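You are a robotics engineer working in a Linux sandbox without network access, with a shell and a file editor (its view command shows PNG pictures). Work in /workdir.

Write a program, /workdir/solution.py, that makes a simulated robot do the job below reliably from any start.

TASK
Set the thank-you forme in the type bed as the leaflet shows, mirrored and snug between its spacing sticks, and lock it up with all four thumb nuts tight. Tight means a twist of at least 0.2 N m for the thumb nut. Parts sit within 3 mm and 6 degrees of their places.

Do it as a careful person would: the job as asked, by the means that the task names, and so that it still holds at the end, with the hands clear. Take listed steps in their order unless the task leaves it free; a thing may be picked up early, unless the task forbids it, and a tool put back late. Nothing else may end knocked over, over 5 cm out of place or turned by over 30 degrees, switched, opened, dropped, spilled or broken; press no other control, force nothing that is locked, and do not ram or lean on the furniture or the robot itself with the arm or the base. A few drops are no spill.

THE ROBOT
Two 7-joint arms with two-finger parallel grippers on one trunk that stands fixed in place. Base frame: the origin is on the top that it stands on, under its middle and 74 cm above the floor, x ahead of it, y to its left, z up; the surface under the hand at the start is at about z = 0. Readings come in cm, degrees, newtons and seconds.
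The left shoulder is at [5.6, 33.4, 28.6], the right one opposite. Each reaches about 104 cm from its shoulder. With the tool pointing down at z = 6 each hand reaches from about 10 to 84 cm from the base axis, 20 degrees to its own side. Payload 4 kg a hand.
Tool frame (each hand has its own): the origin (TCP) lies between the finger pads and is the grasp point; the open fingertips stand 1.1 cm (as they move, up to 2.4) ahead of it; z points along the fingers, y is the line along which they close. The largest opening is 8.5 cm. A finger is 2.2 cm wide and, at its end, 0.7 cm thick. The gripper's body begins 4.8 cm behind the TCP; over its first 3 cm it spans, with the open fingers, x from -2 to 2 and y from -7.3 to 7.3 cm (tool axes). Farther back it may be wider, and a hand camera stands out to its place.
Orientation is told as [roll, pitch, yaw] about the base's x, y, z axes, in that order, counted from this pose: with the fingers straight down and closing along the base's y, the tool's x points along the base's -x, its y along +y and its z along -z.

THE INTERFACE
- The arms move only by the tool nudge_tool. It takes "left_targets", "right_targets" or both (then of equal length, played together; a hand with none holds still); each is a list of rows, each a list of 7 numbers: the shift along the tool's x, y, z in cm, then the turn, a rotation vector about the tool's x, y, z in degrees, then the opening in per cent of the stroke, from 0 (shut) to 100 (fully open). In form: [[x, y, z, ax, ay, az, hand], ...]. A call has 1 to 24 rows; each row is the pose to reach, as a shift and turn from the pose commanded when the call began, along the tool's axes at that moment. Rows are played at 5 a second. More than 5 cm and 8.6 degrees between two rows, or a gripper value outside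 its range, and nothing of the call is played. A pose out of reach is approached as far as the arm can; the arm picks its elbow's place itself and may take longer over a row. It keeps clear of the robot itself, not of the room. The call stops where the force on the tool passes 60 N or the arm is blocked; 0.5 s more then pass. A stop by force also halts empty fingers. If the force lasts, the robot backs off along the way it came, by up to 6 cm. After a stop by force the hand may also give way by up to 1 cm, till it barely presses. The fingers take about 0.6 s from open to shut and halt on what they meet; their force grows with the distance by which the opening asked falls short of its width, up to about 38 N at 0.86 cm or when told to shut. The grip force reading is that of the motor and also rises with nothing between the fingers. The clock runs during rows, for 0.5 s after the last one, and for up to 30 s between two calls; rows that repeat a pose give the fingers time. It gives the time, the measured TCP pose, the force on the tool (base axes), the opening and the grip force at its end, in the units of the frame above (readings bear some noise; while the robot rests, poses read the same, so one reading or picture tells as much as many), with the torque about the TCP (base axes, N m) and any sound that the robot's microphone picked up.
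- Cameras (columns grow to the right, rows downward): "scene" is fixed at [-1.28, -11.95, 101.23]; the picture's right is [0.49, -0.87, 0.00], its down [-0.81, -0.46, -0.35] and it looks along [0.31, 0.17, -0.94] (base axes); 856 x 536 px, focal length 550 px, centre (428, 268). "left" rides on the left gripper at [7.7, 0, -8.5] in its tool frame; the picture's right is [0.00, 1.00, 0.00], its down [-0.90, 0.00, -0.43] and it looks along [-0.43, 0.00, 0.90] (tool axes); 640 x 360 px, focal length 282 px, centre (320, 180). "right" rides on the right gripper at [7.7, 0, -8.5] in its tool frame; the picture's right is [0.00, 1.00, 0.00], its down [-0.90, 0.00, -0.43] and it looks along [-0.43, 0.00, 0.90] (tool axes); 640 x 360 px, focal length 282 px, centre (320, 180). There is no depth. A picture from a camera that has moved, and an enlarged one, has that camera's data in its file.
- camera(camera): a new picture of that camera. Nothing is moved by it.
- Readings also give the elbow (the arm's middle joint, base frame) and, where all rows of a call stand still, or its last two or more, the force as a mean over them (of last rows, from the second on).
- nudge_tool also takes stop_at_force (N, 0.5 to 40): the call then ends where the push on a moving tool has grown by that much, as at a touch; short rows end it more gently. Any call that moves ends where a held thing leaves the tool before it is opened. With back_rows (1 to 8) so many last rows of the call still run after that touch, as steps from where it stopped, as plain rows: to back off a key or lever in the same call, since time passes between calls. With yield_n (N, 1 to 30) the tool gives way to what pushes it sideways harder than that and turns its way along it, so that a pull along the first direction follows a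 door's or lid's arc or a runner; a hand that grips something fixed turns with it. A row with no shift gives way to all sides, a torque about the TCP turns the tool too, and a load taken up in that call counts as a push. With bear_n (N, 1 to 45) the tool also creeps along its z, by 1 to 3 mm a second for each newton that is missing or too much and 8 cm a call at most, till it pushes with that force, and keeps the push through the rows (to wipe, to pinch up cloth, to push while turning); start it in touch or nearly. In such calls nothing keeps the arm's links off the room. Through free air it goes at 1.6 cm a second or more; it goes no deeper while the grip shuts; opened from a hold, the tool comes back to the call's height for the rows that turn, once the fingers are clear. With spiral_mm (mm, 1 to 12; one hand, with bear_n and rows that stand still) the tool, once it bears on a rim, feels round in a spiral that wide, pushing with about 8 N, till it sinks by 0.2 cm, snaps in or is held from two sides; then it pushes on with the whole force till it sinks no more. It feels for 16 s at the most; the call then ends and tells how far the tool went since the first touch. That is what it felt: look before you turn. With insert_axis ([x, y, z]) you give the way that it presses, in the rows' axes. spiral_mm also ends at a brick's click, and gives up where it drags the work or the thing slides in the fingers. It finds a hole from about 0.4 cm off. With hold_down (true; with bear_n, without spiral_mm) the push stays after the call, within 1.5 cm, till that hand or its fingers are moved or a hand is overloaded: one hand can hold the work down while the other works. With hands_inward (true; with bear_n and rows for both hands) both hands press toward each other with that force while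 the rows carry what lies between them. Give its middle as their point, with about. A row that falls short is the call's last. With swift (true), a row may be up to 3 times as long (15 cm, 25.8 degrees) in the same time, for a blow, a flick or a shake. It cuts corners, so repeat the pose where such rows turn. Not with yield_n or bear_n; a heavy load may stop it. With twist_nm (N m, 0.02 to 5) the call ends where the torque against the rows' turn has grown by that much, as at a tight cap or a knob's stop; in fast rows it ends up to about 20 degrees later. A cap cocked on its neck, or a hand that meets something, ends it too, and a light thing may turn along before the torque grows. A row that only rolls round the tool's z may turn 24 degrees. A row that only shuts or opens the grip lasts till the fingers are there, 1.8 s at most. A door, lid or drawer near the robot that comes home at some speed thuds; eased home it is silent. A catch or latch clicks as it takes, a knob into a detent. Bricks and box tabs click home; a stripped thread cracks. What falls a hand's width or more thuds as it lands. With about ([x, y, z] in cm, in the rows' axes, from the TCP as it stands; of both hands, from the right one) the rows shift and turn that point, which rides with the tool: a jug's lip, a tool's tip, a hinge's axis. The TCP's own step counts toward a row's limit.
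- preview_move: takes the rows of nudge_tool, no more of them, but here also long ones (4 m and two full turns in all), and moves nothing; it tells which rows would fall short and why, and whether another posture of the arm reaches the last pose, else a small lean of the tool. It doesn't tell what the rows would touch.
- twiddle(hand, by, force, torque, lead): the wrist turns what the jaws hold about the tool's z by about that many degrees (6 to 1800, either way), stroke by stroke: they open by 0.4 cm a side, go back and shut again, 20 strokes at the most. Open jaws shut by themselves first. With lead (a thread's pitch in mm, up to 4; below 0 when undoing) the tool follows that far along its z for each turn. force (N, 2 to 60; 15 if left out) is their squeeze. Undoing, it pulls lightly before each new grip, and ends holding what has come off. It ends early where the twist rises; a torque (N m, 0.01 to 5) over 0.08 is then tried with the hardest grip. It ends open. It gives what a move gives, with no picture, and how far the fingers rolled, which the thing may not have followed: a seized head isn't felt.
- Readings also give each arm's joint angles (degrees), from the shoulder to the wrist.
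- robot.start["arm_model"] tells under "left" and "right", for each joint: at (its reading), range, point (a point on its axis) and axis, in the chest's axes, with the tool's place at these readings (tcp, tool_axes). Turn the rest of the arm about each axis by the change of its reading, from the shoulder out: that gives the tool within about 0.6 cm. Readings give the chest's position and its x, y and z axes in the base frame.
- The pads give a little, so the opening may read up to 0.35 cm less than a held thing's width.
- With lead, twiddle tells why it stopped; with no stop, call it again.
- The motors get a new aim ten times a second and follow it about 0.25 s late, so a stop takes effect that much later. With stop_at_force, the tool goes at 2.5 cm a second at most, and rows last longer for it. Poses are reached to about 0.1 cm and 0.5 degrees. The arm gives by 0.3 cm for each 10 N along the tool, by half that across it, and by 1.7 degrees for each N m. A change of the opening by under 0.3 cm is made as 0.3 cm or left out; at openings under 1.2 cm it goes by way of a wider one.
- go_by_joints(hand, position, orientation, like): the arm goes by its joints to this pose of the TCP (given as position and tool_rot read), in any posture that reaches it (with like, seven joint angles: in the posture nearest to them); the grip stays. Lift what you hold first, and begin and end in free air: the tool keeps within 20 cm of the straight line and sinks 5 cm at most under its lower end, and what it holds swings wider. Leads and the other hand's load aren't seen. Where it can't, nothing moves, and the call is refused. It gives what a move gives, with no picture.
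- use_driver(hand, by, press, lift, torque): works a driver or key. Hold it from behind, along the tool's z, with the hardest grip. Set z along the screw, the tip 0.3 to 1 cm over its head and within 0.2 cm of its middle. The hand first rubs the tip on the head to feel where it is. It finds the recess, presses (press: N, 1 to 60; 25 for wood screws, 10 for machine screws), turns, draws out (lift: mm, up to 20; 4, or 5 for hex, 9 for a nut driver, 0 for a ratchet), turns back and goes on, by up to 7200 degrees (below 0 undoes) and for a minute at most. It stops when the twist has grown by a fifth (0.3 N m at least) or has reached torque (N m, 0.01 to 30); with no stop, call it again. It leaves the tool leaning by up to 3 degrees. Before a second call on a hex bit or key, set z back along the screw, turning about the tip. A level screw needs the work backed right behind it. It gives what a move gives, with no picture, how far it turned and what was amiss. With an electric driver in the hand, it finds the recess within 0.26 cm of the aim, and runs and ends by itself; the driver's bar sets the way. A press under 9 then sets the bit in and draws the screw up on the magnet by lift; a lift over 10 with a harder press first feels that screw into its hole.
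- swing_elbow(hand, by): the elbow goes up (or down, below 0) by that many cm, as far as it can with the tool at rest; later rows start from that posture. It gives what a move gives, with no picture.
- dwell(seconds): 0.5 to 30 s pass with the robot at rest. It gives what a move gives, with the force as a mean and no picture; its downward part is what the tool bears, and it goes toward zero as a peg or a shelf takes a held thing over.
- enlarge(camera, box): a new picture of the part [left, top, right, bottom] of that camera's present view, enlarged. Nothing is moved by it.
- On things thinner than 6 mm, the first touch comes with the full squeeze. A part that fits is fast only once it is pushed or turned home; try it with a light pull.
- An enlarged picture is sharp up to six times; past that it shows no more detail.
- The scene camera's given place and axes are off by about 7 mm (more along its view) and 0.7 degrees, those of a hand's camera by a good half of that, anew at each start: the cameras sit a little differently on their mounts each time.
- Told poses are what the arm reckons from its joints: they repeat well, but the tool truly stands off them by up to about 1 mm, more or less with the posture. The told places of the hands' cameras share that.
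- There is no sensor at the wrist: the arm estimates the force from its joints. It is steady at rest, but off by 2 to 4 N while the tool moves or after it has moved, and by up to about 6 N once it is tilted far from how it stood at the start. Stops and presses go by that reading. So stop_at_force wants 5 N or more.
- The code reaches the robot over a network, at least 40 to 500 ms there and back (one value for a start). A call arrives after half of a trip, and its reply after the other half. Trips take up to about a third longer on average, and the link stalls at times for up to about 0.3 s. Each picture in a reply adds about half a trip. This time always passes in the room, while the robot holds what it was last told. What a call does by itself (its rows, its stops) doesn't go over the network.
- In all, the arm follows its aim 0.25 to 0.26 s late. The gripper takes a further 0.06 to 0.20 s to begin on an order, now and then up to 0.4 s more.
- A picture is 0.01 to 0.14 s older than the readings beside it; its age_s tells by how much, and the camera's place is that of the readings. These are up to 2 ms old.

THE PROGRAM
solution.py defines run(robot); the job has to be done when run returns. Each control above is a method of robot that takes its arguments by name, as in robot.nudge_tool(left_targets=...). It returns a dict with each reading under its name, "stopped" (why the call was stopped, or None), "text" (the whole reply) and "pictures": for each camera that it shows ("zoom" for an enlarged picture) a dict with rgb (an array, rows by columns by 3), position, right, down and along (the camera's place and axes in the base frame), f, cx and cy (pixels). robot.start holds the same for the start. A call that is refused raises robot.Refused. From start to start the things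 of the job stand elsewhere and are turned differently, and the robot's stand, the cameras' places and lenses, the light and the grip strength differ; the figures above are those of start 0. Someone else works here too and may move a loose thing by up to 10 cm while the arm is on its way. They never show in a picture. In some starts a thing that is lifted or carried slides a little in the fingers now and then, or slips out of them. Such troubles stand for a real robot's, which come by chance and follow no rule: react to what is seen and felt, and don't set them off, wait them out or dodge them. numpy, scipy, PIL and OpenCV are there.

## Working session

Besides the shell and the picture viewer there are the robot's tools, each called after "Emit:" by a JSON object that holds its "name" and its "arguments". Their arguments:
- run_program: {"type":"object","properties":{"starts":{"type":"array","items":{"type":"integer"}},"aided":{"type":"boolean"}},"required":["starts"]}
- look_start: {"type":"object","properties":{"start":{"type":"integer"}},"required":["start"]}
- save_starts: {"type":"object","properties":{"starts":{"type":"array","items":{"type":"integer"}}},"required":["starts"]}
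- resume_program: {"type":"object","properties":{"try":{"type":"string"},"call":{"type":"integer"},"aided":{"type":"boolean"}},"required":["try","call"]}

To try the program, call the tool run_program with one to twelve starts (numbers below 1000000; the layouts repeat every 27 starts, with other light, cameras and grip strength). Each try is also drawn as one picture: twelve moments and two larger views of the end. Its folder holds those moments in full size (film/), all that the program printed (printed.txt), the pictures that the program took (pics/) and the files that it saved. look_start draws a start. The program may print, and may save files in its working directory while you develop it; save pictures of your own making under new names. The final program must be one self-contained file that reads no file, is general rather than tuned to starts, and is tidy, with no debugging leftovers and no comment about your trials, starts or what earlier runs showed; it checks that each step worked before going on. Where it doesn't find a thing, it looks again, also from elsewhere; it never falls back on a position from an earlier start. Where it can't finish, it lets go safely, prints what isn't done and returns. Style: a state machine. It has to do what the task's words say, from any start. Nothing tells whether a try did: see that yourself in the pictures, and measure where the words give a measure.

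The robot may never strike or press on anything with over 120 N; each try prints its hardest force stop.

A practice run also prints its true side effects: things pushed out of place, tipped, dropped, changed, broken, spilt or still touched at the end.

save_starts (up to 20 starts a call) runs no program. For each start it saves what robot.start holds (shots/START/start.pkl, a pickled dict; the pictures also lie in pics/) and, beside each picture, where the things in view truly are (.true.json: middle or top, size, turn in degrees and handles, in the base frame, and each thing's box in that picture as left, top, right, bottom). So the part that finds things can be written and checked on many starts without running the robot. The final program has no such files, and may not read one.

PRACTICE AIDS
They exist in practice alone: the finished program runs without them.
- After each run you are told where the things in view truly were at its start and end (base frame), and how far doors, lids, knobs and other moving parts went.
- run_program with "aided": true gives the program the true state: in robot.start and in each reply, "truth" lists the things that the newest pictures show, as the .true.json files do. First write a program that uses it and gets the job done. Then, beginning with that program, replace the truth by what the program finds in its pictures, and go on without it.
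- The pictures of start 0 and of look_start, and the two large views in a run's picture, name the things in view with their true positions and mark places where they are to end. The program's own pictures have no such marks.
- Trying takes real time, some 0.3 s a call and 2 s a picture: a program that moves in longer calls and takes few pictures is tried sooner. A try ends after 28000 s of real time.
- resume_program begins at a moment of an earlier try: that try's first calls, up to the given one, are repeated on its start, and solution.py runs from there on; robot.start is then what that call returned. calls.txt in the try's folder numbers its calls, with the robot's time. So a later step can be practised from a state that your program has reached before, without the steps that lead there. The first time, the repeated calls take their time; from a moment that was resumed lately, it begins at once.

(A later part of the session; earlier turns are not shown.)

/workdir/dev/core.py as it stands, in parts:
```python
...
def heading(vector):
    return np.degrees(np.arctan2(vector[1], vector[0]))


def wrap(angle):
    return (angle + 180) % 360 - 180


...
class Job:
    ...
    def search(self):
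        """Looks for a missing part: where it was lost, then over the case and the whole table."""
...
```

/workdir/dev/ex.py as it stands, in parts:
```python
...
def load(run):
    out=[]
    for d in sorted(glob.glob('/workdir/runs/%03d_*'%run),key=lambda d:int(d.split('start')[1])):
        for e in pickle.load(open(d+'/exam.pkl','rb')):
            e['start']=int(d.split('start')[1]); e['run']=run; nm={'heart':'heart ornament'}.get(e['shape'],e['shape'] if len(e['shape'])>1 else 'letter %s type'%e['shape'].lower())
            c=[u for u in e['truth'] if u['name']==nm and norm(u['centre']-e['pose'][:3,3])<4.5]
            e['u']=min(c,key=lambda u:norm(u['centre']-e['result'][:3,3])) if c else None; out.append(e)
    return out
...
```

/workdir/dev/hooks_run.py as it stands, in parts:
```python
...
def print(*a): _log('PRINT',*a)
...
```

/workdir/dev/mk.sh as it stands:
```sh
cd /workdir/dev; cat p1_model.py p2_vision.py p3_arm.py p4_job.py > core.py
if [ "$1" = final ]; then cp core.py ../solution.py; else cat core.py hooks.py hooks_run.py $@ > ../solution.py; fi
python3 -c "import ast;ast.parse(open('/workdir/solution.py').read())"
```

Emit:
{"name": "run_program", "arguments": {"starts": [63,69,57,1,4,7,8,11,13,0,10,15], "aided": true}}

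```text
start 63: the program ran to its end; ended at 21 s after 18 calls; force stops 0; side effects: none; picture: runs/036_start63/film.png
truly, at the start (base frame, cm): spacing stick middle [28.5, 30.0, 0.7], turned -160.0 degrees; letter t type middle [67.6, 41.5, 1.7], turned -136.0 degrees; letter h type middle [81.1, 44.9, 1.7], turned 44.0 degrees; letter a type middle [58.4, 42.3, 1.7], turned -133.0 degrees; letter n type middle [67.0, 50.7, 1.7], turned -136.0 degrees; letter k type middle [68.2, 32.3, 1.7], turned 42.0 degrees; spacing stick middle [30.3, 21.0, 0.7], turned -134.0 degrees; heart ornament middle [76.2, 49.9, 1.7], turned -140.0 degrees; letter y type middle [76.8, 40.7, 1.7], turned -136.0 degrees; letter o type middle [62.7, 46.5, 1.7], turned -134.0 degrees; letter u type middle [63.3, 37.3, 1.7], turned 44.0 degrees; heart ornament middle [71.3, 54.9, 1.7], turned 48.0 degrees; spacing stick middle [29.5, 12.2, 0.7], turned -156.0 degrees; lock bar middle [44.9, 8.8, 0.7], turned 152.0 degrees; lock bar middle [41.5, -0.7, 0.7], turned -52.0 degrees; thumb nut middle [17.8, 7.0, 0.8], turned 155.0 degrees
truly, at the end (base frame, cm): spacing stick middle [28.5, 30.0, 0.7], turned -160.0 degrees; letter t type middle [67.6, 41.5, 1.7], turned -136.0 degrees; letter h type middle [81.1, 44.9, 1.7], turned 44.0 degrees; letter a type middle [58.4, 42.3, 1.7], turned -133.0 degrees; letter n type middle [67.0, 50.7, 1.7], turned -136.0 degrees; letter k type middle [68.2, 32.3, 1.7], turned 42.0 degrees; spacing stick middle [30.3, 21.0, 0.7], turned -134.0 degrees; heart ornament middle [76.2, 49.9, 1.7], turned -140.0 degrees; letter y type middle [76.8, 40.7, 1.7], turned -136.0 degrees; letter o type middle [62.7, 46.5, 1.7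], turned -134.0 degrees; letter u type middle [63.3, 37.3, 1.7], turned 44.0 degrees; heart ornament middle [71.3, 54.9, 1.7], turned 48.0 degrees; spacing stick middle [29.5, 12.2, 0.7], turned -156.0 degrees; lock bar middle [44.9, 8.8, 0.7], turned 152.0 degrees; lock bar middle [41.5, -0.7, 0.7], turned -52.0 degrees; thumb nut middle [17.8, 7.0, 0.8], turned 155.0 degrees

start 69: the program ran to its end; ended at 22 s after 18 calls; force stops 0; side effects: none; picture: runs/036_start69/film.png
truly, at the start (base frame, cm): spacing stick middle [14.5, 21.8, 0.7], turned -141.0 degrees; letter t type middle [51.1, 51.4, 1.7], turned -136.0 degrees; letter h type middle [64.6, 54.6, 1.7], turned 44.0 degrees; letter a type middle [42.0, 52.3, 1.7], turned -133.0 degrees; letter n type middle [50.6, 60.6, 1.7], turned -136.0 degrees; letter k type middle [51.6, 42.2, 1.7], turned 42.0 degrees; spacing stick middle [13.1, 13.5, 0.7], turned -136.0 degrees; heart ornament middle [59.8, 59.7, 1.7], turned -140.0 degrees; letter y type middle [60.3, 50.5, 1.7], turned -136.0 degrees; letter o type middle [46.3, 56.5, 1.7], turned -134.0 degrees; letter u type middle [46.8, 47.3, 1.7], turned 44.0 degrees; heart ornament middle [55.0, 64.8, 1.7], turned 48.0 degrees; spacing stick middle [24.5, 11.3, 0.7], turned -133.0 degrees; lock bar middle [24.0, 38.4, 0.7], turned -151.0 degrees; lock bar middle [25.9, -4.0, 0.7], turned 48.0 degrees; thumb nut middle [6.0, 21.0, 0.8], turned -147.0 degrees
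truly, at the end (base frame, cm): spacing stick middle [14.5, 21.8, 0.7], turned -141.0 degrees; letter t type middle [51.1, 51.4, 1.7], turned -136.0 degrees; letter h type middle [64.6, 54.6, 1.7], turned 44.0 degrees; letter a type middle [42.0, 52.3, 1.7], turned -133.0 degrees; letter n type middle [50.6, 60.6, 1.7], turned -136.0 degrees; letter k type middle [51.6, 42.2, 1.7], turned 42.0 degrees; spacing stick middle [13.1, 13.5, 0.7], turned -136.0 degrees; heart ornament middle [59.8, 59.7, 1.7], turned -140.0 degrees; letter y type middle [60.3, 50.5, 1.7], turned -136.0 degrees; letter o type middle [46.3, 56.5, 1.7], turned -134.0 degrees; letter u type middle [46.8, 47.3, 1.7], turned 44.0 degrees; heart ornament middle [55.0, 64.8, 1.7], turned 48.0 degrees; spacing stick middle [24.5, 11.3, 0.7], turned -133.0 degrees; lock bar middle [24.0, 38.4, 0.7], turned -151.0 degrees; lock bar middle [25.9, -4.0, 0.7], turned 48.0 degrees; thumb nut middle [6.0, 21.0, 0.8], turned -147.0 degrees

start 57: the program ran to its end; ended at 22 s after 18 calls; force stops 0; side effects: none; picture: runs/036_start57/film.png
truly, at the start (base frame, cm): spacing stick middle [11.9, 19.3, 0.7], turned -136.0 degrees; letter t type middle [59.7, 49.7, 1.7], turned -161.0 degrees; letter h type middle [73.3, 46.9, 1.7], turned 19.0 degrees; letter a type middle [51.7, 54.4, 1.7], turned -158.0 degrees; letter n type middle [63.1, 58.3, 1.7], turned -161.0 degrees; letter k type middle [56.2, 41.2, 1.7], turned 17.0 degrees; spacing stick middle [15.7, 17.3, 0.7], turned -124.0 degrees; heart ornament middle [71.0, 53.6, 1.7], turned -165.0 degrees; letter y type middle [67.6, 45.0, 1.7], turned -161.0 degrees; letter o type middle [57.4, 56.3, 1.7],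 turned -159.0 degrees; letter u type middle [54.0, 47.8, 1.7], turned 19.0 degrees; heart ornament middle [68.8, 60.2, 1.7], turned 23.0 degrees; spacing stick middle [27.7, 13.3, 0.7], turned -117.0 degrees; lock bar middle [21.1, 39.7, 0.7], turned -24.0 degrees; lock bar middle [18.2, -10.4, 0.7], turned -17.0 degrees; thumb nut middle [5.4, 19.2, 0.8], turned -135.0 degrees
truly, at the end (base frame, cm): spacing stick middle [11.9, 19.3, 0.7], turned -136.0 degrees; letter t type middle [59.7, 49.7, 1.7], turned -161.0 degrees; letter h type middle [73.3, 46.9, 1.7], turned 19.0 degrees; letter a type middle [51.7, 54.4, 1.7], turned -158.0 degrees; letter n type middle [63.1, 58.3, 1.7], turned -161.0 degrees; letter k type middle [56.2, 41.2, 1.7], turned 17.0 degrees; spacing stick middle [15.7, 17.3, 0.7], turned -124.0 degrees; heart ornament middle [71.0, 53.6, 1.7], turned -165.0 degrees; letter y type middle [67.6, 45.0, 1.7], turned -161.0 degrees; letter o type middle [57.4, 56.3, 1.7], turned -159.0 degrees; letter u type middle [54.0, 47.8, 1.7], turned 19.0 degrees; heart ornament middle [68.8, 60.2, 1.7], turned 23.0 degrees; spacing stick middle [27.7, 13.3, 0.7], turned -117.0 degrees; lock bar middle [21.1, 39.7, 0.7], turned -24.0 degrees; lock bar middle [18.2, -10.4, 0.7], turned -17.0 degrees; thumb nut middle [5.4, 19.2, 0.8], turned -135.0 degrees

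start 1: the program ran to its end; ended at 24 s after 18 calls; force stops 0; side effects: none; picture: runs/036_start1/film.png
truly, at the start (base frame, cm): spacing stick middle [13.9, 10.9, 0.7], turned -136.0 degrees; letter t type middle [54.1, 36.9, 1.7], turned -145.0 degrees; letter h type middle [68.0, 38.0, 1.7], turned 35.0 degrees; letter a type middle [45.2, 39.2, 1.7], turned -142.0 degrees; letter n type middle [55.1, 46.0, 1.7], turned -145.0 degrees; letter k type middle [53.2, 27.7, 1.7], turned 33.0 degrees; spacing stick middle [15.3, 8.0, 0.7], turned -135.0 degrees; heart ornament middle [64.0, 43.7, 1.7], turned -149.0 degrees; letter y type middle [63.1, 34.6, 1.7], turned -145.0 degrees; letter o type middle [50.1, 42.6, 1.7], turned -143.0 degrees; letter u type middle [49.2, 33.4, 1.7], turned 35.0 degrees; heart ornament middle [60.0, 49.5, 1.7], turned 39.0 degrees; spacing stick middle [28.0, -3.5, 0.7], turned 62.0 degrees; lock bar middle [21.6, 27.9, 0.7], turned 100.0 degrees; lock bar middle [8.7, 20.3, 0.7], turned -142.0 degrees; thumb nut middle [2.3, 8.3, 0.8], turned -172.0 degrees
truly, at the end (base frame, cm): spacing stick middle [13.9, 10.9, 0.7], turned -136.0 degrees; letter t type middle [54.1, 36.9, 1.7], turned -145.0 degrees; letter h type middle [68.0, 38.0, 1.7], turned 35.0 degrees; letter a type middle [45.2, 39.2, 1.7], turned -142.0 degrees; letter n type middle [55.1, 46.0, 1.7], turned -145.0 degrees; letter k type middle [53.2, 27.7, 1.7], turned 33.0 degrees; spacing stick middle [15.3, 8.0, 0.7], turned -135.0 degrees; heart ornament middle [64.0, 43.7, 1.7], turned -149.0 degrees; letter y type middle [63.1, 34.6, 1.7], turned -145.0 degrees; letter o type middle [50.1, 42.6, 1.7], turned -143.0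 degrees; letter u type middle [49.2, 33.4, 1.7], turned 35.0 degrees; heart ornament middle [60.0, 49.5, 1.7], turned 39.0 degrees; spacing stick middle [28.0, -3.5, 0.7], turned 62.0 degrees; lock bar middle [21.6, 27.9, 0.7], turned 100.0 degrees; lock bar middle [8.7, 20.3, 0.7], turned -142.0 degrees; thumb nut middle [2.3, 8.3, 0.8], turned -172.0 degrees

start 4: the program ran to its end; ended at 36 s after 22 calls; force stops 0; side effects: none; picture: runs/036_start4/film.png
truly, at the start (base frame, cm): spacing stick middle [19.2, -20.8, 0.7], turned -83.0 degrees; letter t type middle [28.6, 28.6, 1.7], turned -91.0 degrees; letter h type middle [35.9, 40.4, 1.7], turned 89.0 degrees; letter n type middle [21.7, 34.7, 1.7], turned -91.0 degrees; letter k type middle [35.5, 22.4, 1.7], turned 87.0 degrees; spacing stick middle [24.7, -23.0, 0.7], turned -81.0 degrees; heart ornament middle [28.9, 40.6, 1.7], turned -95.0 degrees; letter y type middle [35.7, 34.4, 1.7], turned -91.0 degrees; letter o type middle [21.6, 28.7, 1.7], turned -89.0 degrees; letter u type middle [28.5, 22.6, 1.7], turned 89.0 degrees; heart ornament middle [21.9, 40.7, 1.7], turned 93.0 degrees; spacing stick middle [32.7, -19.3, 0.7], turned 124.0 degrees; lock bar middle [9.0, -18.1, 0.7], turned -106.0 degrees; lock bar middle [55.0, -38.8, 0.7], turned 8.0 degrees; thumb nut middle [31.4, -41.4, 0.8], turned -98.0 degrees; thumb nut middle [16.3, -32.1, 0.8], turned -120.0 degrees
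truly, at the end (base frame, cm): spacing stick middle [19.2, -20.8, 0.7], turned -83.0 degrees; letter t type middle [28.6, 28.6, 1.7], turned -91.0 degrees; letter h type middle [35.9, 40.4, 1.7], turned 89.0 degrees; letter a type middle [21.5, 22.7, 1.7], turned -88.0 degrees; letter n type middle [21.7, 34.7, 1.7], turned -91.0 degrees; letter k type middle [35.5, 22.4, 1.7], turned 87.0 degrees; spacing stick middle [24.7, -23.0, 0.7], turned -81.0 degrees; heart ornament middle [28.9, 40.6, 1.7], turned -95.0 degrees; letter y type middle [35.7, 34.4, 1.7], turned -91.0 degrees; letter o type middle [21.6, 28.7, 1.7], turned -89.0 degrees; letter u type middle [28.5, 22.6, 1.7], turned 89.0 degrees; heart ornament middle [21.9, 40.7, 1.7], turned 93.0 degrees; spacing stick middle [32.7, -19.3, 0.7], turned 124.0 degrees; lock bar middle [9.0, -18.1, 0.7], turned -106.0 degrees; lock bar middle [55.0, -38.8, 0.7], turned 8.0 degrees; thumb nut middle [31.4, -41.4, 0.8], turned -98.0 degrees

start 7: the program ran to its end; ended at 22 s after 18 calls; force stops 0; side effects: none; picture: runs/036_start7/film.png
truly, at the start (base frame, cm): spacing stick middle [24.4, 26.4, 0.7], turned -127.0 degrees; letter t type middle [68.3, 43.7, 1.7], turned -127.0 degrees; letter h type middle [81.1, 49.1, 1.7], turned 53.0 degrees; letter a type middle [59.1, 43.1, 1.7], turned -124.0 degrees; letter n type middle [66.4, 52.7, 1.7], turned -127.0 degrees; letter k type middle [70.3, 34.7, 1.7], turned 51.0 degrees; spacing stick middle [24.9, 18.7, 0.7], turned -131.0 degrees; heart ornament middle [75.6, 53.3, 1.7], turned -131.0 degrees; letter y type middle [77.5, 44.3, 1.7], turned -127.0 degrees; letter o type middle [62.7, 47.9, 1.7], turned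 -125.0 degrees; letter u type middle [64.7, 38.9, 1.7], turned 53.0 degrees; heart ornament middle [70.0, 57.5, 1.7], turned 57.0 degrees; spacing stick middle [30.3, 14.4, 0.7], turned -131.0 degrees; lock bar middle [41.7, 12.4, 0.7], turned -70.0 degrees; lock bar middle [36.8, -2.7, 0.7], turned 34.0 degrees; thumb nut middle [17.2, 25.6, 0.8], turned -129.0 degrees
truly, at the end (base frame, cm): spacing stick middle [24.4, 26.4, 0.7], turned -127.0 degrees; letter t type middle [68.3, 43.7, 1.7], turned -127.0 degrees; letter h type middle [81.1, 49.1, 1.7], turned 53.0 degrees; letter a type middle [59.1, 43.1, 1.7], turned -124.0 degrees; letter n type middle [66.4, 52.7, 1.7], turned -127.0 degrees; letter k type middle [70.3, 34.7, 1.7], turned 51.0 degrees; spacing stick middle [24.9, 18.7, 0.7], turned -131.0 degrees; heart ornament middle [75.6, 53.3, 1.7], turned -131.0 degrees; letter y type middle [77.5, 44.3, 1.7], turned -127.0 degrees; letter o type middle [62.7, 47.9, 1.7], turned -125.0 degrees; letter u type middle [64.7, 38.9, 1.7], turned 53.0 degrees; heart ornament middle [70.0, 57.5, 1.7], turned 57.0 degrees; spacing stick middle [30.3, 14.4, 0.7], turned -131.0 degrees; lock bar middle [41.7, 12.4, 0.7], turned -70.0 degrees; lock bar middle [36.8, -2.7, 0.7], turned 34.0 degrees; thumb nut middle [17.2, 25.6, 0.8], turned -129.0 degrees

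start 8: the program ran to its end; ended at 38 s after 24 calls; force stops 0; side effects: none; picture: runs/036_start8/film.png
truly, at the start (base frame, cm): spacing stick middle [12.7, -12.0, 0.7], turned -97.0 degrees; letter t type middle [35.4, 28.0, 1.7], turned -70.0 degrees; letter h type middle [37.9, 41.6, 1.7], turned 110.0 degrees; letter a type middle [30.8, 20.0, 1.7], turned -67.0 degrees; letter n type middle [26.8, 31.3, 1.7], turned -70.0 degrees; letter k type middle [44.0, 24.7, 1.7], turned 108.0 degrees; spacing stick middle [23.3, -19.4, 0.7], turned -83.0 degrees; heart ornament middle [31.3, 39.3, 1.7], turned -74.0 degrees; letter y type middle [39.9, 36.0, 1.7], turned -70.0 degrees; letter o type middle [28.8, 25.6, 1.7], turned -68.0 degrees; letter u type middle [37.4, 22.3, 1.7], turned 110.0 degrees; heart ornament middle [24.7, 36.9, 1.7], turned 114.0 degrees; spacing stick middle [28.1, -25.3, 0.7], turned -80.0 degrees; lock bar middle [37.9, -18.8, 0.7], turned -131.0 degrees; lock bar middle [0.0, -15.4, 0.7], turned 119.0 degrees; thumb nut middle [22.3, -36.3, 0.8], turned -52.0 degrees
truly, at the end (base frame, cm): spacing stick middle [12.7, -12.0, 0.7], turned -97.0 degrees; letter t type middle [35.4, 28.0, 1.7], turned -70.0 degrees; letter h type middle [37.9, 41.6, 1.7], turned 110.0 degrees; letter a type middle [30.8, 20.0, 1.7], turned -67.0 degrees; letter n type middle [26.8, 31.3, 1.7], turned -70.0 degrees; letter k type middle [44.0, 24.7, 1.7], turned 108.0 degrees; spacing stick middle [23.3, -19.4, 0.7], turned -83.0 degrees; heart ornament middle [31.3, 39.3, 1.7], turned -74.0 degrees; letter y type middle [39.9, 36.0, 1.7], turned -70.0 degrees; letter o type middle [28.8, 25.6, 1.7], turned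 -68.0 degrees; letter u type middle [37.4, 22.3, 1.7], turned 110.0 degrees; heart ornament middle [24.7, 36.9, 1.7], turned 114.0 degrees; spacing stick middle [28.1, -25.3, 0.7], turned -80.0 degrees; lock bar middle [37.9, -18.8, 0.7], turned -131.0 degrees; lock bar middle [0.0, -15.4, 0.7], turned 119.0 degrees; thumb nut middle [22.3, -36.3, 0.8], turned -52.0 degrees

start 11: the program ran to its end; ended at 25 s after 18 calls; force stops 0; side effects: none; picture: runs/036_start11/film.png
truly, at the start (base frame, cm): spacing stick middle [16.6, 18.1, 0.7], turned -175.0 degrees; letter t type middle [51.9, 42.9, 1.7], turned -154.0 degrees; letter h type middle [65.7, 42.0, 1.7], turned 26.0 degrees; letter a type middle [43.4, 46.5, 1.7], turned -151.0 degrees; letter n type middle [54.1, 51.9, 1.7], turned -154.0 degrees; letter k type middle [49.6, 34.0, 1.7], turned 24.0 degrees; spacing stick middle [17.2, 5.9, 0.7], turned -153.0 degrees; heart ornament middle [62.6, 48.3, 1.7], turned -158.0 degrees; letter y type middle [60.3, 39.3, 1.7], turned -154.0 degrees; letter o type middle [48.7, 49.2, 1.7], turned -152.0 degrees; letter u type middle [46.5, 40.3, 1.7], turned 26.0 degrees; heart ornament middle [59.5, 54.6, 1.7], turned 30.0 degrees; spacing stick middle [23.9, 3.2, 0.7], turned -126.0 degrees; lock bar middle [29.8, -2.8, 0.7], turned -156.0 degrees; lock bar middle [6.2, -18.2, 0.7], turned 137.0 degrees; thumb nut middle [7.7, -8.4, 0.8], turned 144.0 degrees
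truly, at the end (base frame, cm): spacing stick middle [16.6, 18.1, 0.7], turned -175.0 degrees; letter t type middle [51.9, 42.9, 1.7], turned -154.0 degrees; letter h type middle [65.7, 42.0, 1.7], turned 26.0 degrees; letter a type middle [43.4, 46.5, 1.7], turned -151.0 degrees; letter n type middle [54.1, 51.9, 1.7], turned -154.0 degrees; letter k type middle [49.6, 34.0, 1.7], turned 24.0 degrees; spacing stick middle [17.2, 5.9, 0.7], turned -153.0 degrees; heart ornament middle [62.6, 48.3, 1.7], turned -158.0 degrees; letter y type middle [60.3, 39.3, 1.7], turned -154.0 degrees; letter o type middle [48.7, 49.2, 1.7], turned -152.0 degrees; letter u type middle [46.5, 40.3, 1.7], turned 26.0 degrees; heart ornament middle [59.5, 54.6, 1.7], turned 30.0 degrees; spacing stick middle [23.9, 3.2, 0.7], turned -126.0 degrees; lock bar middle [29.8, -2.8, 0.7], turned -156.0 degrees; lock bar middle [6.2, -18.2, 0.7], turned 137.0 degrees; thumb nut middle [7.7, -8.4, 0.8], turned 144.0 degrees

start 13: the program ran to its end; ended at 44 s after 22 calls; force stops 0; side effects: none; picture: runs/036_start13/film.png
truly, at the start (base frame, cm): spacing stick middle [17.0, -26.7, 0.7], turned -110.0 degrees; letter t type middle [28.9, 23.5, 1.7], turned -89.0 degrees; letter h type middle [35.6, 35.6, 1.7], turned 91.0 degrees; letter a type middle [22.1, 17.3, 1.7], turned -86.0 degrees; letter n type middle [21.8, 29.3, 1.7], turned -89.0 degrees; letter k type middle [36.0, 17.6, 1.7], turned 89.0 degrees; spacing stick middle [25.3, -20.9, 0.7], turned -86.0 degrees; heart ornament middle [28.6, 35.5, 1.7], turned -93.0 degrees; letter y type middle [35.8, 29.6, 1.7], turned -89.0 degrees; letter o type middle [21.9, 23.3, 1.7], turned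 -87.0 degrees; letter u type middle [29.0, 17.5, 1.7], turned 91.0 degrees; heart ornament middle [21.6, 35.3, 1.7], turned 95.0 degrees; spacing stick middle [31.3, -19.2, 0.7], turned -73.0 degrees; lock bar middle [39.7, -18.8, 0.7], turned -106.0 degrees; lock bar middle [16.5, -7.7, 0.7], turned -123.0 degrees; thumb nut middle [17.6, -38.8, 0.8], turned -58.0 degrees
truly, at the end (base frame, cm): spacing stick middle [17.0, -26.7, 0.7], turned -110.0 degrees; letter t type middle [28.9, 23.5, 1.7], turned -89.0 degrees; letter h type middle [35.6, 35.6, 1.7], turned 91.0 degrees; letter a type middle [22.1, 17.3, 1.7], turned -86.0 degrees; letter n type middle [21.8, 29.3, 1.7], turned -89.0 degrees; letter k type middle [36.0, 17.6, 1.7], turned 89.0 degrees; spacing stick middle [25.3, -20.9, 0.7], turned -86.0 degrees; heart ornament middle [28.6, 35.5, 1.7], turned -93.0 degrees; letter y type middle [35.8, 29.6, 1.7], turned -89.0 degrees; letter o type middle [21.9, 23.3, 1.7], turned -87.0 degrees; letter u type middle [29.0, 17.5, 1.7], turned 91.0 degrees; heart ornament middle [21.6, 35.3, 1.7], turned 95.0 degrees; spacing stick middle [31.3, -19.2, 0.7], turned -73.0 degrees; lock bar middle [39.7, -18.8, 0.7], turned -106.0 degrees; lock bar middle [16.5, -7.7, 0.7], turned -123.0 degrees; thumb nut middle [17.6, -38.8, 0.8], turned -58.0 degrees

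start 0: the program ran to its end; ended at 42 s after 24 calls; force stops 0; side effects: none; picture: runs/036_start0/film.png
truly, at the start (base frame, cm): spacing stick middle [21.5, -13.6, 0.7], turned -115.0 degrees; letter t type middle [33.3, 30.8, 1.7], turned -89.0 degrees; letter h type middle [40.1, 42.9, 1.7], turned 91.0 degrees; letter a type middle [26.4, 24.7, 1.7], turned -86.0 degrees; letter n type middle [26.2, 36.7, 1.7], turned -89.0 degrees; letter k type middle [40.4, 24.9, 1.7], turned 89.0 degrees; spacing stick middle [29.7, -19.1, 0.7], turned -78.0 degrees; heart ornament middle [33.1, 42.8, 1.7], turned -93.0 degrees; letter y type middle [40.2, 36.9, 1.7], turned -89.0 degrees; letter o type middle [26.3, 30.7, 1.7], turned -87.0 degrees; letter u type middle [33.4, 24.8, 1.7], turned 91.0 degrees; heart ornament middle [26.1, 42.7, 1.7], turned 95.0 degrees; spacing stick middle [39.3, -14.9, 0.7], turned -105.0 degrees; lock bar middle [50.0, -9.5, 0.7], turned 177.0 degrees; lock bar middle [50.8, -23.0, 0.7], turned 60.0 degrees; thumb nut middle [21.1, -22.9, 0.8], turned -74.0 degrees
truly, at the end (base frame, cm): spacing stick middle [21.5, -13.6, 0.7], turned -115.0 degrees; letter t type middle [33.3, 30.8, 1.7], turned -89.0 degrees; letter h type middle [40.1, 42.9, 1.7], turned 91.0 degrees; letter a type middle [26.4, 24.7, 1.7], turned -86.0 degrees; letter n type middle [26.2, 36.7, 1.7], turned -89.0 degrees; letter k type middle [40.4, 24.9, 1.7], turned 89.0 degrees; spacing stick middle [29.7, -19.1, 0.7], turned -78.0 degrees; heart ornament middle [33.1, 42.8, 1.7], turned -93.0 degrees; letter y type middle [40.2, 36.9, 1.7], turned -89.0 degrees; letter o type middle [26.3, 30.7, 1.7], turned -87.0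 degrees; letter u type middle [33.4, 24.8, 1.7], turned 91.0 degrees; heart ornament middle [26.1, 42.7, 1.7], turned 95.0 degrees; spacing stick middle [39.3, -14.9, 0.7], turned -105.0 degrees; lock bar middle [50.0, -9.5, 0.7], turned 177.0 degrees; lock bar middle [50.8, -23.0, 0.7], turned 60.0 degrees; thumb nut middle [21.1, -22.9, 0.8], turned -74.0 degrees

start 10: the program ran to its end; ended at 29 s after 18 calls; force stops 0; side effects: none; picture: runs/036_start10/film.png
truly, at the start (base frame, cm): spacing stick middle [19.6, 29.9, 0.7], turned -97.0 degrees; letter t type middle [64.4, 47.4, 1.7], turned -164.0 degrees; letter h type middle [77.9, 44.0, 1.7], turned 16.0 degrees; letter a type middle [56.7, 52.4, 1.7], turned -161.0 degrees; letter n type middle [68.2, 55.8, 1.7], turned -164.0 degrees; letter k type middle [60.6, 39.0, 1.7], turned 14.0 degrees; spacing stick middle [20.4, 13.9, 0.7], turned -167.0 degrees; heart ornament middle [75.9, 50.7, 1.7], turned -168.0 degrees; letter y type middle [72.1, 42.3, 1.7], turned -164.0 degrees; letter o type middle [62.4, 54.1, 1.7], turned -162.0 degrees; letter u type middle [58.6, 45.7, 1.7], turned 16.0 degrees; heart ornament middle [74.0, 57.4, 1.7], turned 20.0 degrees; spacing stick middle [24.5, 7.0, 0.7], turned -127.0 degrees; lock bar middle [40.5, 6.1, 0.7], turned -8.0 degrees; lock bar middle [26.8, -19.4, 0.7], turned 40.0 degrees; thumb nut middle [11.1, 0.4, 0.8], turned -88.0 degrees
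truly, at the end (base frame, cm): spacing stick middle [19.6, 29.9, 0.7], turned -97.0 degrees; letter t type middle [64.4, 47.4, 1.7], turned -164.0 degrees; letter h type middle [77.9, 44.0, 1.7], turned 16.0 degrees; letter a type middle [56.7, 52.4, 1.7], turned -161.0 degrees; letter n type middle [68.2, 55.8, 1.7], turned -164.0 degrees; letter k type middle [60.6, 39.0, 1.7], turned 14.0 degrees; spacing stick middle [20.4, 13.9, 0.7], turned -167.0 degrees; heart ornament middle [75.9, 50.7, 1.7], turned -168.0 degrees; letter y type middle [72.1, 42.3, 1.7], turned -164.0 degrees; letter o type middle [62.4, 54.1, 1.7], turned -162.0 degrees; letter u type middle [58.6, 45.7, 1.7], turned 16.0 degrees; heart ornament middle [74.0, 57.4, 1.7], turned 20.0 degrees; spacing stick middle [24.5, 7.0, 0.7], turned -127.0 degrees; lock bar middle [40.5, 6.1, 0.7], turned -8.0 degrees; lock bar middle [26.8, -19.4, 0.7], turned 40.0 degrees; thumb nut middle [11.1, 0.4, 0.8], turned -88.0 degrees

start 15: the program ran to its end; ended at 22 s after 18 calls; force stops 0; side effects: none; picture: runs/036_start15/film.png
truly, at the start (base frame, cm): spacing stick middle [14.5, 21.8, 0.7], turned -141.0 degrees; letter t type middle [51.1, 51.4, 1.7], turned -136.0 degrees; letter h type middle [64.6, 54.6, 1.7], turned 44.0 degrees; letter a type middle [42.0, 52.3, 1.7], turned -133.0 degrees; letter n type middle [50.6, 60.6, 1.7], turned -136.0 degrees; letter k type middle [51.6, 42.2, 1.7], turned 42.0 degrees; spacing stick middle [13.1, 13.5, 0.7], turned -136.0 degrees; heart ornament middle [59.8, 59.7, 1.7], turned -140.0 degrees; letter y type middle [60.3, 50.5, 1.7], turned -136.0 degrees; letter o type middle [46.3, 56.5, 1.7], turned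 -134.0 degrees; letter u type middle [46.8, 47.3, 1.7], turned 44.0 degrees; heart ornament middle [55.0, 64.8, 1.7], turned 48.0 degrees; spacing stick middle [24.5, 11.3, 0.7], turned -133.0 degrees; lock bar middle [24.0, 38.4, 0.7], turned -151.0 degrees; lock bar middle [25.9, -4.0, 0.7], turned 48.0 degrees; thumb nut middle [16.9, 3.2, 0.8], turned -156.0 degrees
truly, at the end (base frame, cm): spacing stick middle [14.5, 21.8, 0.7], turned -141.0 degrees; letter t type middle [51.1, 51.4, 1.7], turned -136.0 degrees; letter h type middle [64.6, 54.6, 1.7], turned 44.0 degrees; letter a type middle [42.0, 52.3, 1.7], turned -133.0 degrees; letter n type middle [50.6, 60.6, 1.7], turned -136.0 degrees; letter k type middle [51.6, 42.2, 1.7], turned 42.0 degrees; spacing stick middle [13.1, 13.5, 0.7], turned -136.0 degrees; heart ornament middle [59.8, 59.7, 1.7], turned -140.0 degrees; letter y type middle [60.3, 50.5, 1.7], turned -136.0 degrees; letter o type middle [46.3, 56.5, 1.7], turned -134.0 degrees; letter u type middle [46.8, 47.3, 1.7], turned 44.0 degrees; heart ornament middle [55.0, 64.8, 1.7], turned 48.0 degrees; spacing stick middle [24.5, 11.3, 0.7], turned -133.0 degrees; lock bar middle [24.0, 38.4, 0.7], turned -151.0 degrees; lock bar middle [25.9, -4.0, 0.7], turned 48.0 degrees; thumb nut middle [6.0, 21.0, 0.8], turned -147.0 degrees
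```

```bash
cd /workdir/dev; cat > l9.py <<'E'
from core import *
import pickle,re,glob
T=pickle.load(open('truebeds.pkl','rb'))
for d in sorted(glob.glob('/workdir/runs/036_*/log.txt')):
    s=int(re.search(r'start(\d+)',d)[1]); t=T[s%27]; o=[]; arm=''
    for l in open(d):
        m=re.search(r'look (\w)',l)
        if m: arm=m[1]
        if l.startswith('BEDVIEW'):
            m=re.search(r'\((\S+) (\S+) \S+ y(\S+)',l)
            if not m: o.append(arm+'-')
            else:
                x,y,a=map(float,m.groups()); o.append(arm+('Y' if norm(t[:2,3]-(x,y))<2 and abs(wrap(a-heading(t[:,0])))<4 else 'WRONG'))
        if l.startswith('PRINT') and 'not to be seen' not in l and 'Not done' not in l: o.append(l.strip())
    print(s,round(heading(t[:,0])),*o)
E
python3 l9.py; grep -h nudge ../runs/036_start13/log.txt | cut -c1-130
```

```text
0 90 l- rY lY lY lY lY lY l- rY rY
1 45 l- r- l- lY l- lY lY lY l- l-
10 45 l- r- lY lY lY l- l- lY l- l-
11 45 l- r- lY lY l- lY lY lY l- l-
13 90 l- r- lY lY rY rY lY lY rY rY
15 45 l- r- lY lY l- l- lY lY l- l-
4 90 l- r- lY lY rY rY lY lY rY rY
57 45 lY rY lY lY l- l- lY lY l- l-
63 45 l- r- lY lY l- l- lY lY l- l-
69 45 l- r- lY lY l- l- lY lY l- l-
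7 45 lY r- lY lY l- l- lY lY l- l-
8 90 lY r- rY rY rY rY lY lY rY rY
   #3 nudge l n16  [40.24,16.85,31.61] [-0.2,4.2,100.6] [0.4,-3.0,0.5] 8.53 q [-11  96  73  56] t5  
   #4 nudge l n15  [36.78,18.84,32.83] [8.1,0.0,-165.9] [0.3,0.0,-0.4] 8.53 q [ -4 102  73 -31] t9  
   #5 nudge l n15  [33.18,20.33,33.91] [-0.4,-11.9,-72.2] [-0.2,-0.9,0.4] 8.53 q [  -5  108   73 -118] t13  
   #7 nudge l n8  [33.18,20.33,34.09] [0.3,-12.0,-112.5] [-1.4,1.4,0.5] 8.53 q [ -2 102  80 -78] t16  
   #9 nudge r n16  [43.25,-22.77,33.36] [0.7,4.0,-100.6] [1.2,0.4,-1.4] 8.53 q [-46  91  77  57] t21  
   #10 nudge r n15  [38.23,-21.47,33.6] [-8.2,0.9,166.3] [1.9,-0.1,-0.1] 8.53 q [-34 100  74 -26] t24  
   #11 nudge r n15  [33.14,-20.29,34.04] [0.1,-11.7,72.5] [2.1,-0.4,-0.5] 8.53 q [ -35  106   74 -113] t28  
   #13 nudge r n8  [33.26,-20.34,33.97] [-0.4,-12.3,112.3] [2.1,1.2,-0.3] 8.53 q [-34 102  80 -78] t31  
   #15 nudge l n6  [25.25,10.04,33.99] [-0.2,-12.0,-84.8] [-1.5,1.5,-1.5] 8.53 q [ -29  108   72 -127] t34  
   #17 nudge l n8  [25.32,9.96,33.97] [0.0,-11.8,-125.3] [-0.9,0.6,0.8] 8.53 q [-27 103  78 -88] t37  
   #19 nudge r n6  [25.2,-10.05,33.99] [0.3,-11.9,85.0] [1.1,0.0,-0.8] 8.53 q [ -46  108   74 -120] t40  
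   #21 nudge r n8  [25.37,-9.98,34.01] [0.2,-11.8,124.8] [1.4,0.0,0.1] 8.53 q [-46 103  79 -88] t43  
```

```bash
cd /workdir/dev; sh mk.sh final; cat p1_model.py | cut -c1-125
```

```text
"""Sets the thank-you forme in the type bed and locks it up.

The hand cameras are calibrated on the bed. The parts are then found by colour and glyph and
put in one by one in the leaflet's order. Lengths are in cm, angles in degrees, and poses are
4 x 4 matrices. The bed's frame lies on the table under the inner corner of its two fences,
with x along the lines of type and y from the head of the forme to its foot.
"""
from contextlib import suppress
from dataclasses import dataclass, field
from itertools import chain, islice, product

import cv2
import numpy as np
from numpy.linalg import inv, norm
from scipy.ndimage import gaussian_filter1d
from scipy.spatial.transform import Rotation


class Trouble(Exception):
    """A step did not go as planned."""


# ---------------------------------------------------------------- poses

def shift(x=0.0, y=0.0, z=0.0):
    pose = np.eye(4)
    pose[:3, 3] = x, y, z
    return pose


def turn(x=0.0, y=0.0, z=0.0):
    pose = np.eye(4)
    pose[:3, :3] = cv2.Rodrigues(np.radians([float(x), float(y), float(z)]))[0]
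    return pose


def motion(six):
    return shift(*six[:3]) @ turn(*six[3:6])


def moved(pose, six):
    """The pose shifted, and turned about its own origin, along the base's axes."""
    return shift(*pose[:3, 3]) @ motion(six) @ shift(*-pose[:3, 3]) @ pose


def raised(pose, height):
    return shift(z=height) @ pose


def between(a, b):
    """The shift and rotation vector from pose a to pose b, in a's axes."""
    step = inv(a) @ b
    return np.r_[step[:3, 3], Rotation.from_matrix(step[:3, :3]).as_rotvec(degrees=True)]


def apply(pose, points):
    return np.asarray(points, float) @ pose[:3, :3].T + pose[:3, 3]


def unit(vector):
    return vector / (norm(vector) + 1e-12)


def heading(vector):
    return np.degrees(np.arctan2(vector[1], vector[0]))


def wrap(angle):
    return (angle + 180) % 360 - 180


def apart(a, b):
    """The level distance between two poses."""
    return norm(a[:2, 3] - b[:2, 3])


def box_distance(points, pose, size):
    """Signed distances of points from a box."""
    out = np.abs(apply(inv(pose), points)) - np.asarray(size) / 2
    return norm(np.maximum(out, 0), axis=-1) + np.minimum(out.max(axis=-1), 0)


def levels(points, boxes):
    """The top of the highest upright box under each point, or else the table."""
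    top = np.zeros(np.shape(points)[:-1])
    for pose, size in boxes:
        over = np.all(np.abs(apply(inv(pose), points)[..., :2]) < np.divide(size[:2], 2) - 0.15, axis=-1)
        top = np.maximum(top, over * (pose[2, 3] + size[2] / 2))
    return top


# ---------------------------------------------------------------- the parts

PLATE_Z, FENCE_Z, STUD_Z, CASE_Z = 1.0, 2.19, 3.5, 0.5
BED_X, BED_Y, FENCE = 18.6, 16.085, 1.385
BED_MIDDLE = np.array([(BED_X - FENCE) / 2, (BED_Y - FENCE) / 2, PLATE_Z])
STUDS = [(16.81, 2.1), (16.81, 8.5), (9.71, 14.26), (3.31, 14.26)]
BAR_HOLES = [(-3.2, 1.2), (3.2, 1.2)]
SORT_DEPTH, SORT_HEIGHT, RELIEF = 3.4, 2.3, 0.3
NUT_RIM = 0.27        # the middle of a nut's knurled rim, over the middle of the nut
LINES = [["T", "H", "A", "N", "K"], ["heart", "Y", "O", "U", "heart"]]

# Each sort's width, and its glyph's outline and counter as x,y pairs in tenths of a millimetre.
GLYPHS = {
    "T": (2.3, "-99,-149 99,-149 99,-60 56,-60 56,-91 38,-91 38,89 55,89 55,149 -55,149 -55,89 "
               "-38,89 -38,-91 -56,-91 -56,-60 -99,-60"),
    "H": (2.8, "-123,-149 -8,-149 -8,-89 -23,-89 -23,-27 23,-27 23,-89 8,-89 8,-149 123,-149 "
               "123,-89 108,-89 108,89 123,89 123,149 8,149 8,89 23,89 23,23 -23,23 -23,89 -8,89 "
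               "-8,149 -123,149 -123,89 -108,89 -108,-89 -123,-89"),
    "A": (2.7, "-54,-149 55,-149 106,89 119,89 119,149 1,149 1,89 19,89 14,53 -31,53 -36,89 "
               "-17,89 -17,149 -119,149 -119,89 -106,89|-9,-66 -24,13 7,13"),
    "N": (2.5, "-108,-149 -24,-149 43,12 43,-89 32,-89 32,-149 108,-149 108,-89 95,-89 95,149 "
               "31,149 -43,-30 -43,89 -32,89 -32,149 -108,149 -108,89 -96,89 -96,-89 -108,-89"),
    "K": (2.6, "-113,-149 -7,-149 -7,-89 -20,-89 -20,-32 25,-89 9,-89 9,-149 113,-149 113,-89 "
               "99,-89 51,-32 101,89 113,89 113,149 39,149 -7,28 -20,45 -20,89 -7,89 -7,149 "
               "-113,149 -113,89 -99,89 -99,-89 -113,-89"),
    "Y": (2.95, "-131,-149 2,-149 2,-89 -9,-89 14,-32 36,-89 26,-89 26,-149 131,-149 131,-89 "
                "117,-89 49,46 49,89 66,89 66,149 -65,149 -65,89 -48,89 -48,46 -118,-89 -131,-89"),
    "O": (2.4, "0,-150 32,-145 60,-131 82,-104 96,-68 103,-24 103,24 96,68 82,104 60,131 32,145 "
               "0,150 -32,145 -60,131 -82,104 -96,68 -103,24 -103,-24 -96,-68 -82,-104 -60,-131 "
               "-32,-145|0,-85 -14,-79 -20,-62 -20,62 -14,79 0,85 14,79 20,62 20,-62 14,-79"),
    "U": (3.25, "-146,-149 -3,-149 -3,-89 -18,-89 -18,68 -10,82 6,86 22,82 30,68 30,-89 14,-89 "
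                "14,-149 146,-149 146,-89 127,-89 126,56 114,97 94,123 57,142 0,149 -50,143 "
                "-90,125 -113,97 -126,56 -127,-89 -146,-89"),
    "E": (2.2, "-93,-149 92,-149 92,-37 33,-37 33,-92 -3,-92 -3,-24 22,-24 22,17 -3,17 -3,87 "
               "33,87 33,28 92,28 92,149 -93,149 -93,89 -80,89 -80,-89 -93,-89"),
    "R": (3.05, "-136,-149 47,-149 78,-141 104,-121 119,-89 120,-48 109,-15 80,10 106,21 118,49 "
                "119,89 135,89 135,149 26,149 23,38 11,24 -19,20 -19,89 3,89 3,149 -136,149 "
                "-136,89 -119,89 -119,-89 -136,-89|-20,-91 -20,-24 8,-24 22,-36 22,-80 10,-91"),
    "heart": (2.15, "0,-66 19,-87 42,-95 65,-89 83,-73 92,-44 89,-22 78,-1 17,64 0,96 -17,64 "
                    "-78,-1 -89,-22 -92,-44 -83,-73 -65,-89 -42,-95 -19,-87"),
}

# Weights on log R, G, B whose sum falls on leaving a surface of that colour.
RED, BLUE, BRASS = (1, -1, 0), (-1, 0, 1), (0, 1, -1)
WOOD, DARK, STEEL = (-0.3, 1.6, -1), (0, -1, 0), (-1, 0, 1)


def rectangle(x, y):
    return np.array([(-x, -y), (x, -y), (x, y), (-x, y)]) / 2


def circle(radius, centre=(0, 0), corners=20):
    angles = np.arange(corners) * 2 * np.pi / corners
    return np.c_[np.cos(angles), np.sin(angles)] * radius / np.cos(np.pi / corners) + centre


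def edge(a, b, face, other_face, outward, contrast, pitch):
    """Sample rows of an edge that shows when just one of its two faces is toward the camera."""
    a, b = np.array(a, float), np.array(b, float)
    count = max(1, round(norm(b - a) / pitch))
    return [(a + (b - a) * (k + 0.5) / count, (b - a) / norm(b - a), face, other_face, outward,
             contrast) for k in range(count)]


def walls(outline):
    """The ends and the outward normal of each side of an anticlockwise outline."""
    return [(a, b, np.array([b[1] - a[1], a[0] - b[0], 0]) / norm(b - a))
            for a, b in zip(outline, np.roll(outline, -1, axis=0))]


def prism(outline, low, high, contrast, pitch, uprights=True):
    """The edges that can make up the silhouette of an extruded outline."""
    up = np.array([0, 0, 1.0])
    rows, sides = [], walls(outline)
    for k, (a, b, wall) in enumerate(sides):
        rows += edge((*a, high), (*b, high), up, wall, wall + up, contrast, pitch)
        rows += edge((*a, low), (*b, low), -up, wall, wall - up, contrast, pitch)
        if uprights:
            before = sides[k - 1][2]
            rows += edge((*a, low), (*a, high), before, wall, before + wall, contrast, pitch)
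    return rows


def hole(centre, radius, z):
    return [row for a, b, wall in walls(circle(radius, centre))
            for row in edge((*a, z), (*b, z), (0, 0, z), (0, 0, 0), wall, (-1, 0, 0), 1)]


def solid(outline, low, high):
    return np.array([(*corner, z) for corner in outline for z in (low, high)])


@dataclass(eq=False)
class Shape:
    """A kind of part, with the edges to fit in pictures and the convex pieces of its own colour."""
    name: str
    kind: str
    size: np.ndarray
    edges: np.ndarray
    solids: tuple = ()
    glyph: tuple = ()

    def __post_init__(self):
        self.size, self.edges = np.array(self.size, float), np.array(self.edges, float)
        self.corners = np.array(list(product((-0.5, 0.5), repeat=3))) * self.size
        self.solids = self.solids or (self.corners,)
        lattice = np.array(list(product(*(np.linspace(-side / 2, side / 2, 2 + int(side)) for side in self.size))))
        self.body = np.vstack(self.solids) if self.kind == "nut" else lattice
        self.boxes = [self.size - (0, 0, 2 * RELIEF), self.size - (0.3, 0.4, 0)] if self.glyph else [self.size]


def sort_shape(name):
    width, text = GLYPHS[name]
    glyph = tuple(np.array([pair.split(",") for pair in ring.split()], float) / 100
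                  for ring in text.split("|"))
    top = SORT_HEIGHT / 2
    block = rectangle(width, SORT_DEPTH), -top, top - RELIEF
    rows = prism(*block, WOOD, 0.25)
    for ring in glyph:
        rows += prism(ring, top - RELIEF, top, RED if name == "heart" else DARK, 0.15, False)
    return Shape(name, "sort", (width, SORT_DEPTH, SORT_HEIGHT), rows, (solid(*block),), glyph)


def bed_shape():
    size = np.array([BED_X + FENCE, BED_Y + FENCE, 2 * PLATE_Z])
    rows = []
    for a, b, wall in walls(rectangle(*size[:2]) + BED_MIDDLE[:2]):
        z = FENCE_Z if wall.sum() < 0 else PLATE_Z
        rows += edge((*a, z), (*b, z), (0, 0, 1), (0, 0, 0), wall, STEEL, 0.4)
    return Shape("bed", "bed", size, rows)


BED = bed_shape()
SORTS = {name: sort_shape(name) for name in GLYPHS}
STICK = Shape("spacing stick", "stick", (13, 1.2, 1.4),
              prism(rectangle(13, 1.2), -0.7, 0.7, BLUE, 0.15))
BAR = Shape("lock bar", "bar", (10.4, 5, 1.3),
            prism(rectangle(10.4, 5), -0.65, 0.65, RED, 0.3)
            + [row for centre in BAR_HOLES for row in hole(centre, 0.33, 0.65)])
NUT = Shape("thumb nut", "nut", (2.5, 2.5, 1.6),
            prism(circle(1.265, corners=48), -0.26, 0.78, BRASS, 0.3) + hole((0, 0), 0.283, 0.8),
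            (solid(circle(1.25), -0.26, 0.8), solid(circle(0.69), -0.8, -0.26)))
CASE = Shape("type case", "case", (26.4, 23.4, 2 * CASE_Z), prism(rectangle(26.4, 23.4), 0, 1.3, RED, 0.6))

# The leaflet leans back on its stand. The middles of its pictures are given from the middle of its foot.
LEAFLET_SIZE, LEAFLET_LEAN = (42, 29.7), 30
LEAFLET_PICTURES = [*product((-15, -5, 5, 15), [0], (13, 21.8)), (-10, 0, 4.8), (10, 0, 4.8)]

# The bed's fences, studs and plate and the case's floor and rim, as boxes: pose, size.
BED_BOXES = [(shift(BED_MIDDLE[0], -FENCE / 2), (BED.size[0], FENCE, 2 * FENCE_Z)),
             (shift(-FENCE / 2, BED_MIDDLE[1]), (FENCE, BED.size[1], 2 * FENCE_Z)),
             *((shift(*stud), (0.6, 0.6, 2 * STUD_Z)) for stud in STUDS),
             (shift(*BED_MIDDLE[:2]), BED.size)]
CASE_BOXES = [(shift(), CASE.size), *((shift(x), (0.6, 23.4, 2.8)) for x in (-12.9, 12.9)),
              *((shift(0, y), (26.4, 0.6, 2.8)) for y in (-11.4, 11.4))]


@dataclass(eq=False)
class Thing:
    shape: Shape
    pose: np.ndarray
    quality: float = 0.0

    @property
    def foot(self):
        """The level of its lowest point."""
        return apply(self.pose, self.shape.body)[:, 2].min()

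    @property
    def upright(self):
        return self.pose[2, 2] > 0.999

    def surroundings(self):
        return apply(self.pose, self.shape.corners * (1 + 1.6 / self.shape.size))


@dataclass(eq=False)
class Slot:
    """A part's place in the bed's frame."""
    label: str
    shape: Shape
    pose: np.ndarray
    filled: bool = False
    seated: bool = False
    tight: bool = False
    doubted: bool = False
    tries: int = 0
    failed_grips: list = field(default_factory=list)

    @property
    def done(self):
        return self.filled and (self.tight or self.shape is not NUT)


def leaflet_slots():
    """The places of all parts, in the order of the leaflet's steps."""
    slots, y = [], 0.0
    for number, line in enumerate(LINES + [[]], 1):
        slots.append(Slot(f"spacing stick {number}", STICK,
                          shift(*(STICK.size / 2 + (0, y, PLATE_Z)))))
        x, y = 0.0, y + STICK.size[1]
        for name in line:
            shape = SORTS[name]
            slots.append(Slot(f"{name} in line {number}", shape,
                              shift(*(shape.size / 2 + (x, y, PLATE_Z)))))
            x += shape.size[0]
        y += SORT_DEPTH
    for label, studs, yaw in (("side", STUDS[:2], -90), ("foot", STUDS[2:], 0)):
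        over_studs = shift(*np.mean(studs, axis=0), PLATE_Z + BAR.size[2] / 2)
        slots.append(Slot(f"{label} lock bar", BAR,
                          over_studs @ turn(z=yaw) @ shift(y=-BAR_HOLES[0][1])))
    for number, stud in enumerate(STUDS, 1):
        slots.append(Slot(f"thumb nut {number}", NUT,
                          shift(*stud, PLATE_Z + BAR.size[2] + NUT.size[2] / 2)))
    return slots


# ---------------------------------------------------------------- the hand

DOWN = turn(y=180)
CAMERA = shift(7.7, 0, -8.5) @ turn(y=-25.5) @ turn(z=90)
PICTURE, FOCAL = np.array([640, 360]), 282
STROKE = 8.5


def fingertip(gap):
    """How far the fingertips stand ahead of the TCP at this opening."""
    return np.sqrt(5.75 ** 2 - (gap / 2 - 0.55) ** 2) - 3.32


def finger_hulls(gap):
    """Corner points of the convex pieces of both fingers, in the tool's frame."""
    y, z = gap / 2, fingertip(gap)
    pieces = [[(1.1, y, z), (1.1, y + 0.75, z), (1.1, y, z - 3.8), (1.1, y + 0.75, z - 3.8)],
              [(0.8, y + 0.7, z - 1.6), (1.4, y, z - 3.8), (1.4, y + 2.6, z - 3.8)],
              [(2, y, z - 3.8), (2, y + 2.8, z - 3.8), (2, 0, -6), (2, 7.3, -6)]]
    return [np.array([(front * x, side * y, z) for x, y, z in piece for front in (-1, 1)])
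            for piece in pieces for side in (-1, 1)]


def finger_points(gap):
    """Points on the outsides of both fingers, which thicken toward the hand, in the tool's frame."""
    return [(x, side * (gap / 2 + out), fingertip(gap) - up)
            for x in np.linspace(-1.2, 1.2, 6) for side in (-1, 1)
            for out, up in [(0, 0)] + [(0.72 + 0.45 * up, up) for up in np.arange(0, 3.1, 0.25)]]
```

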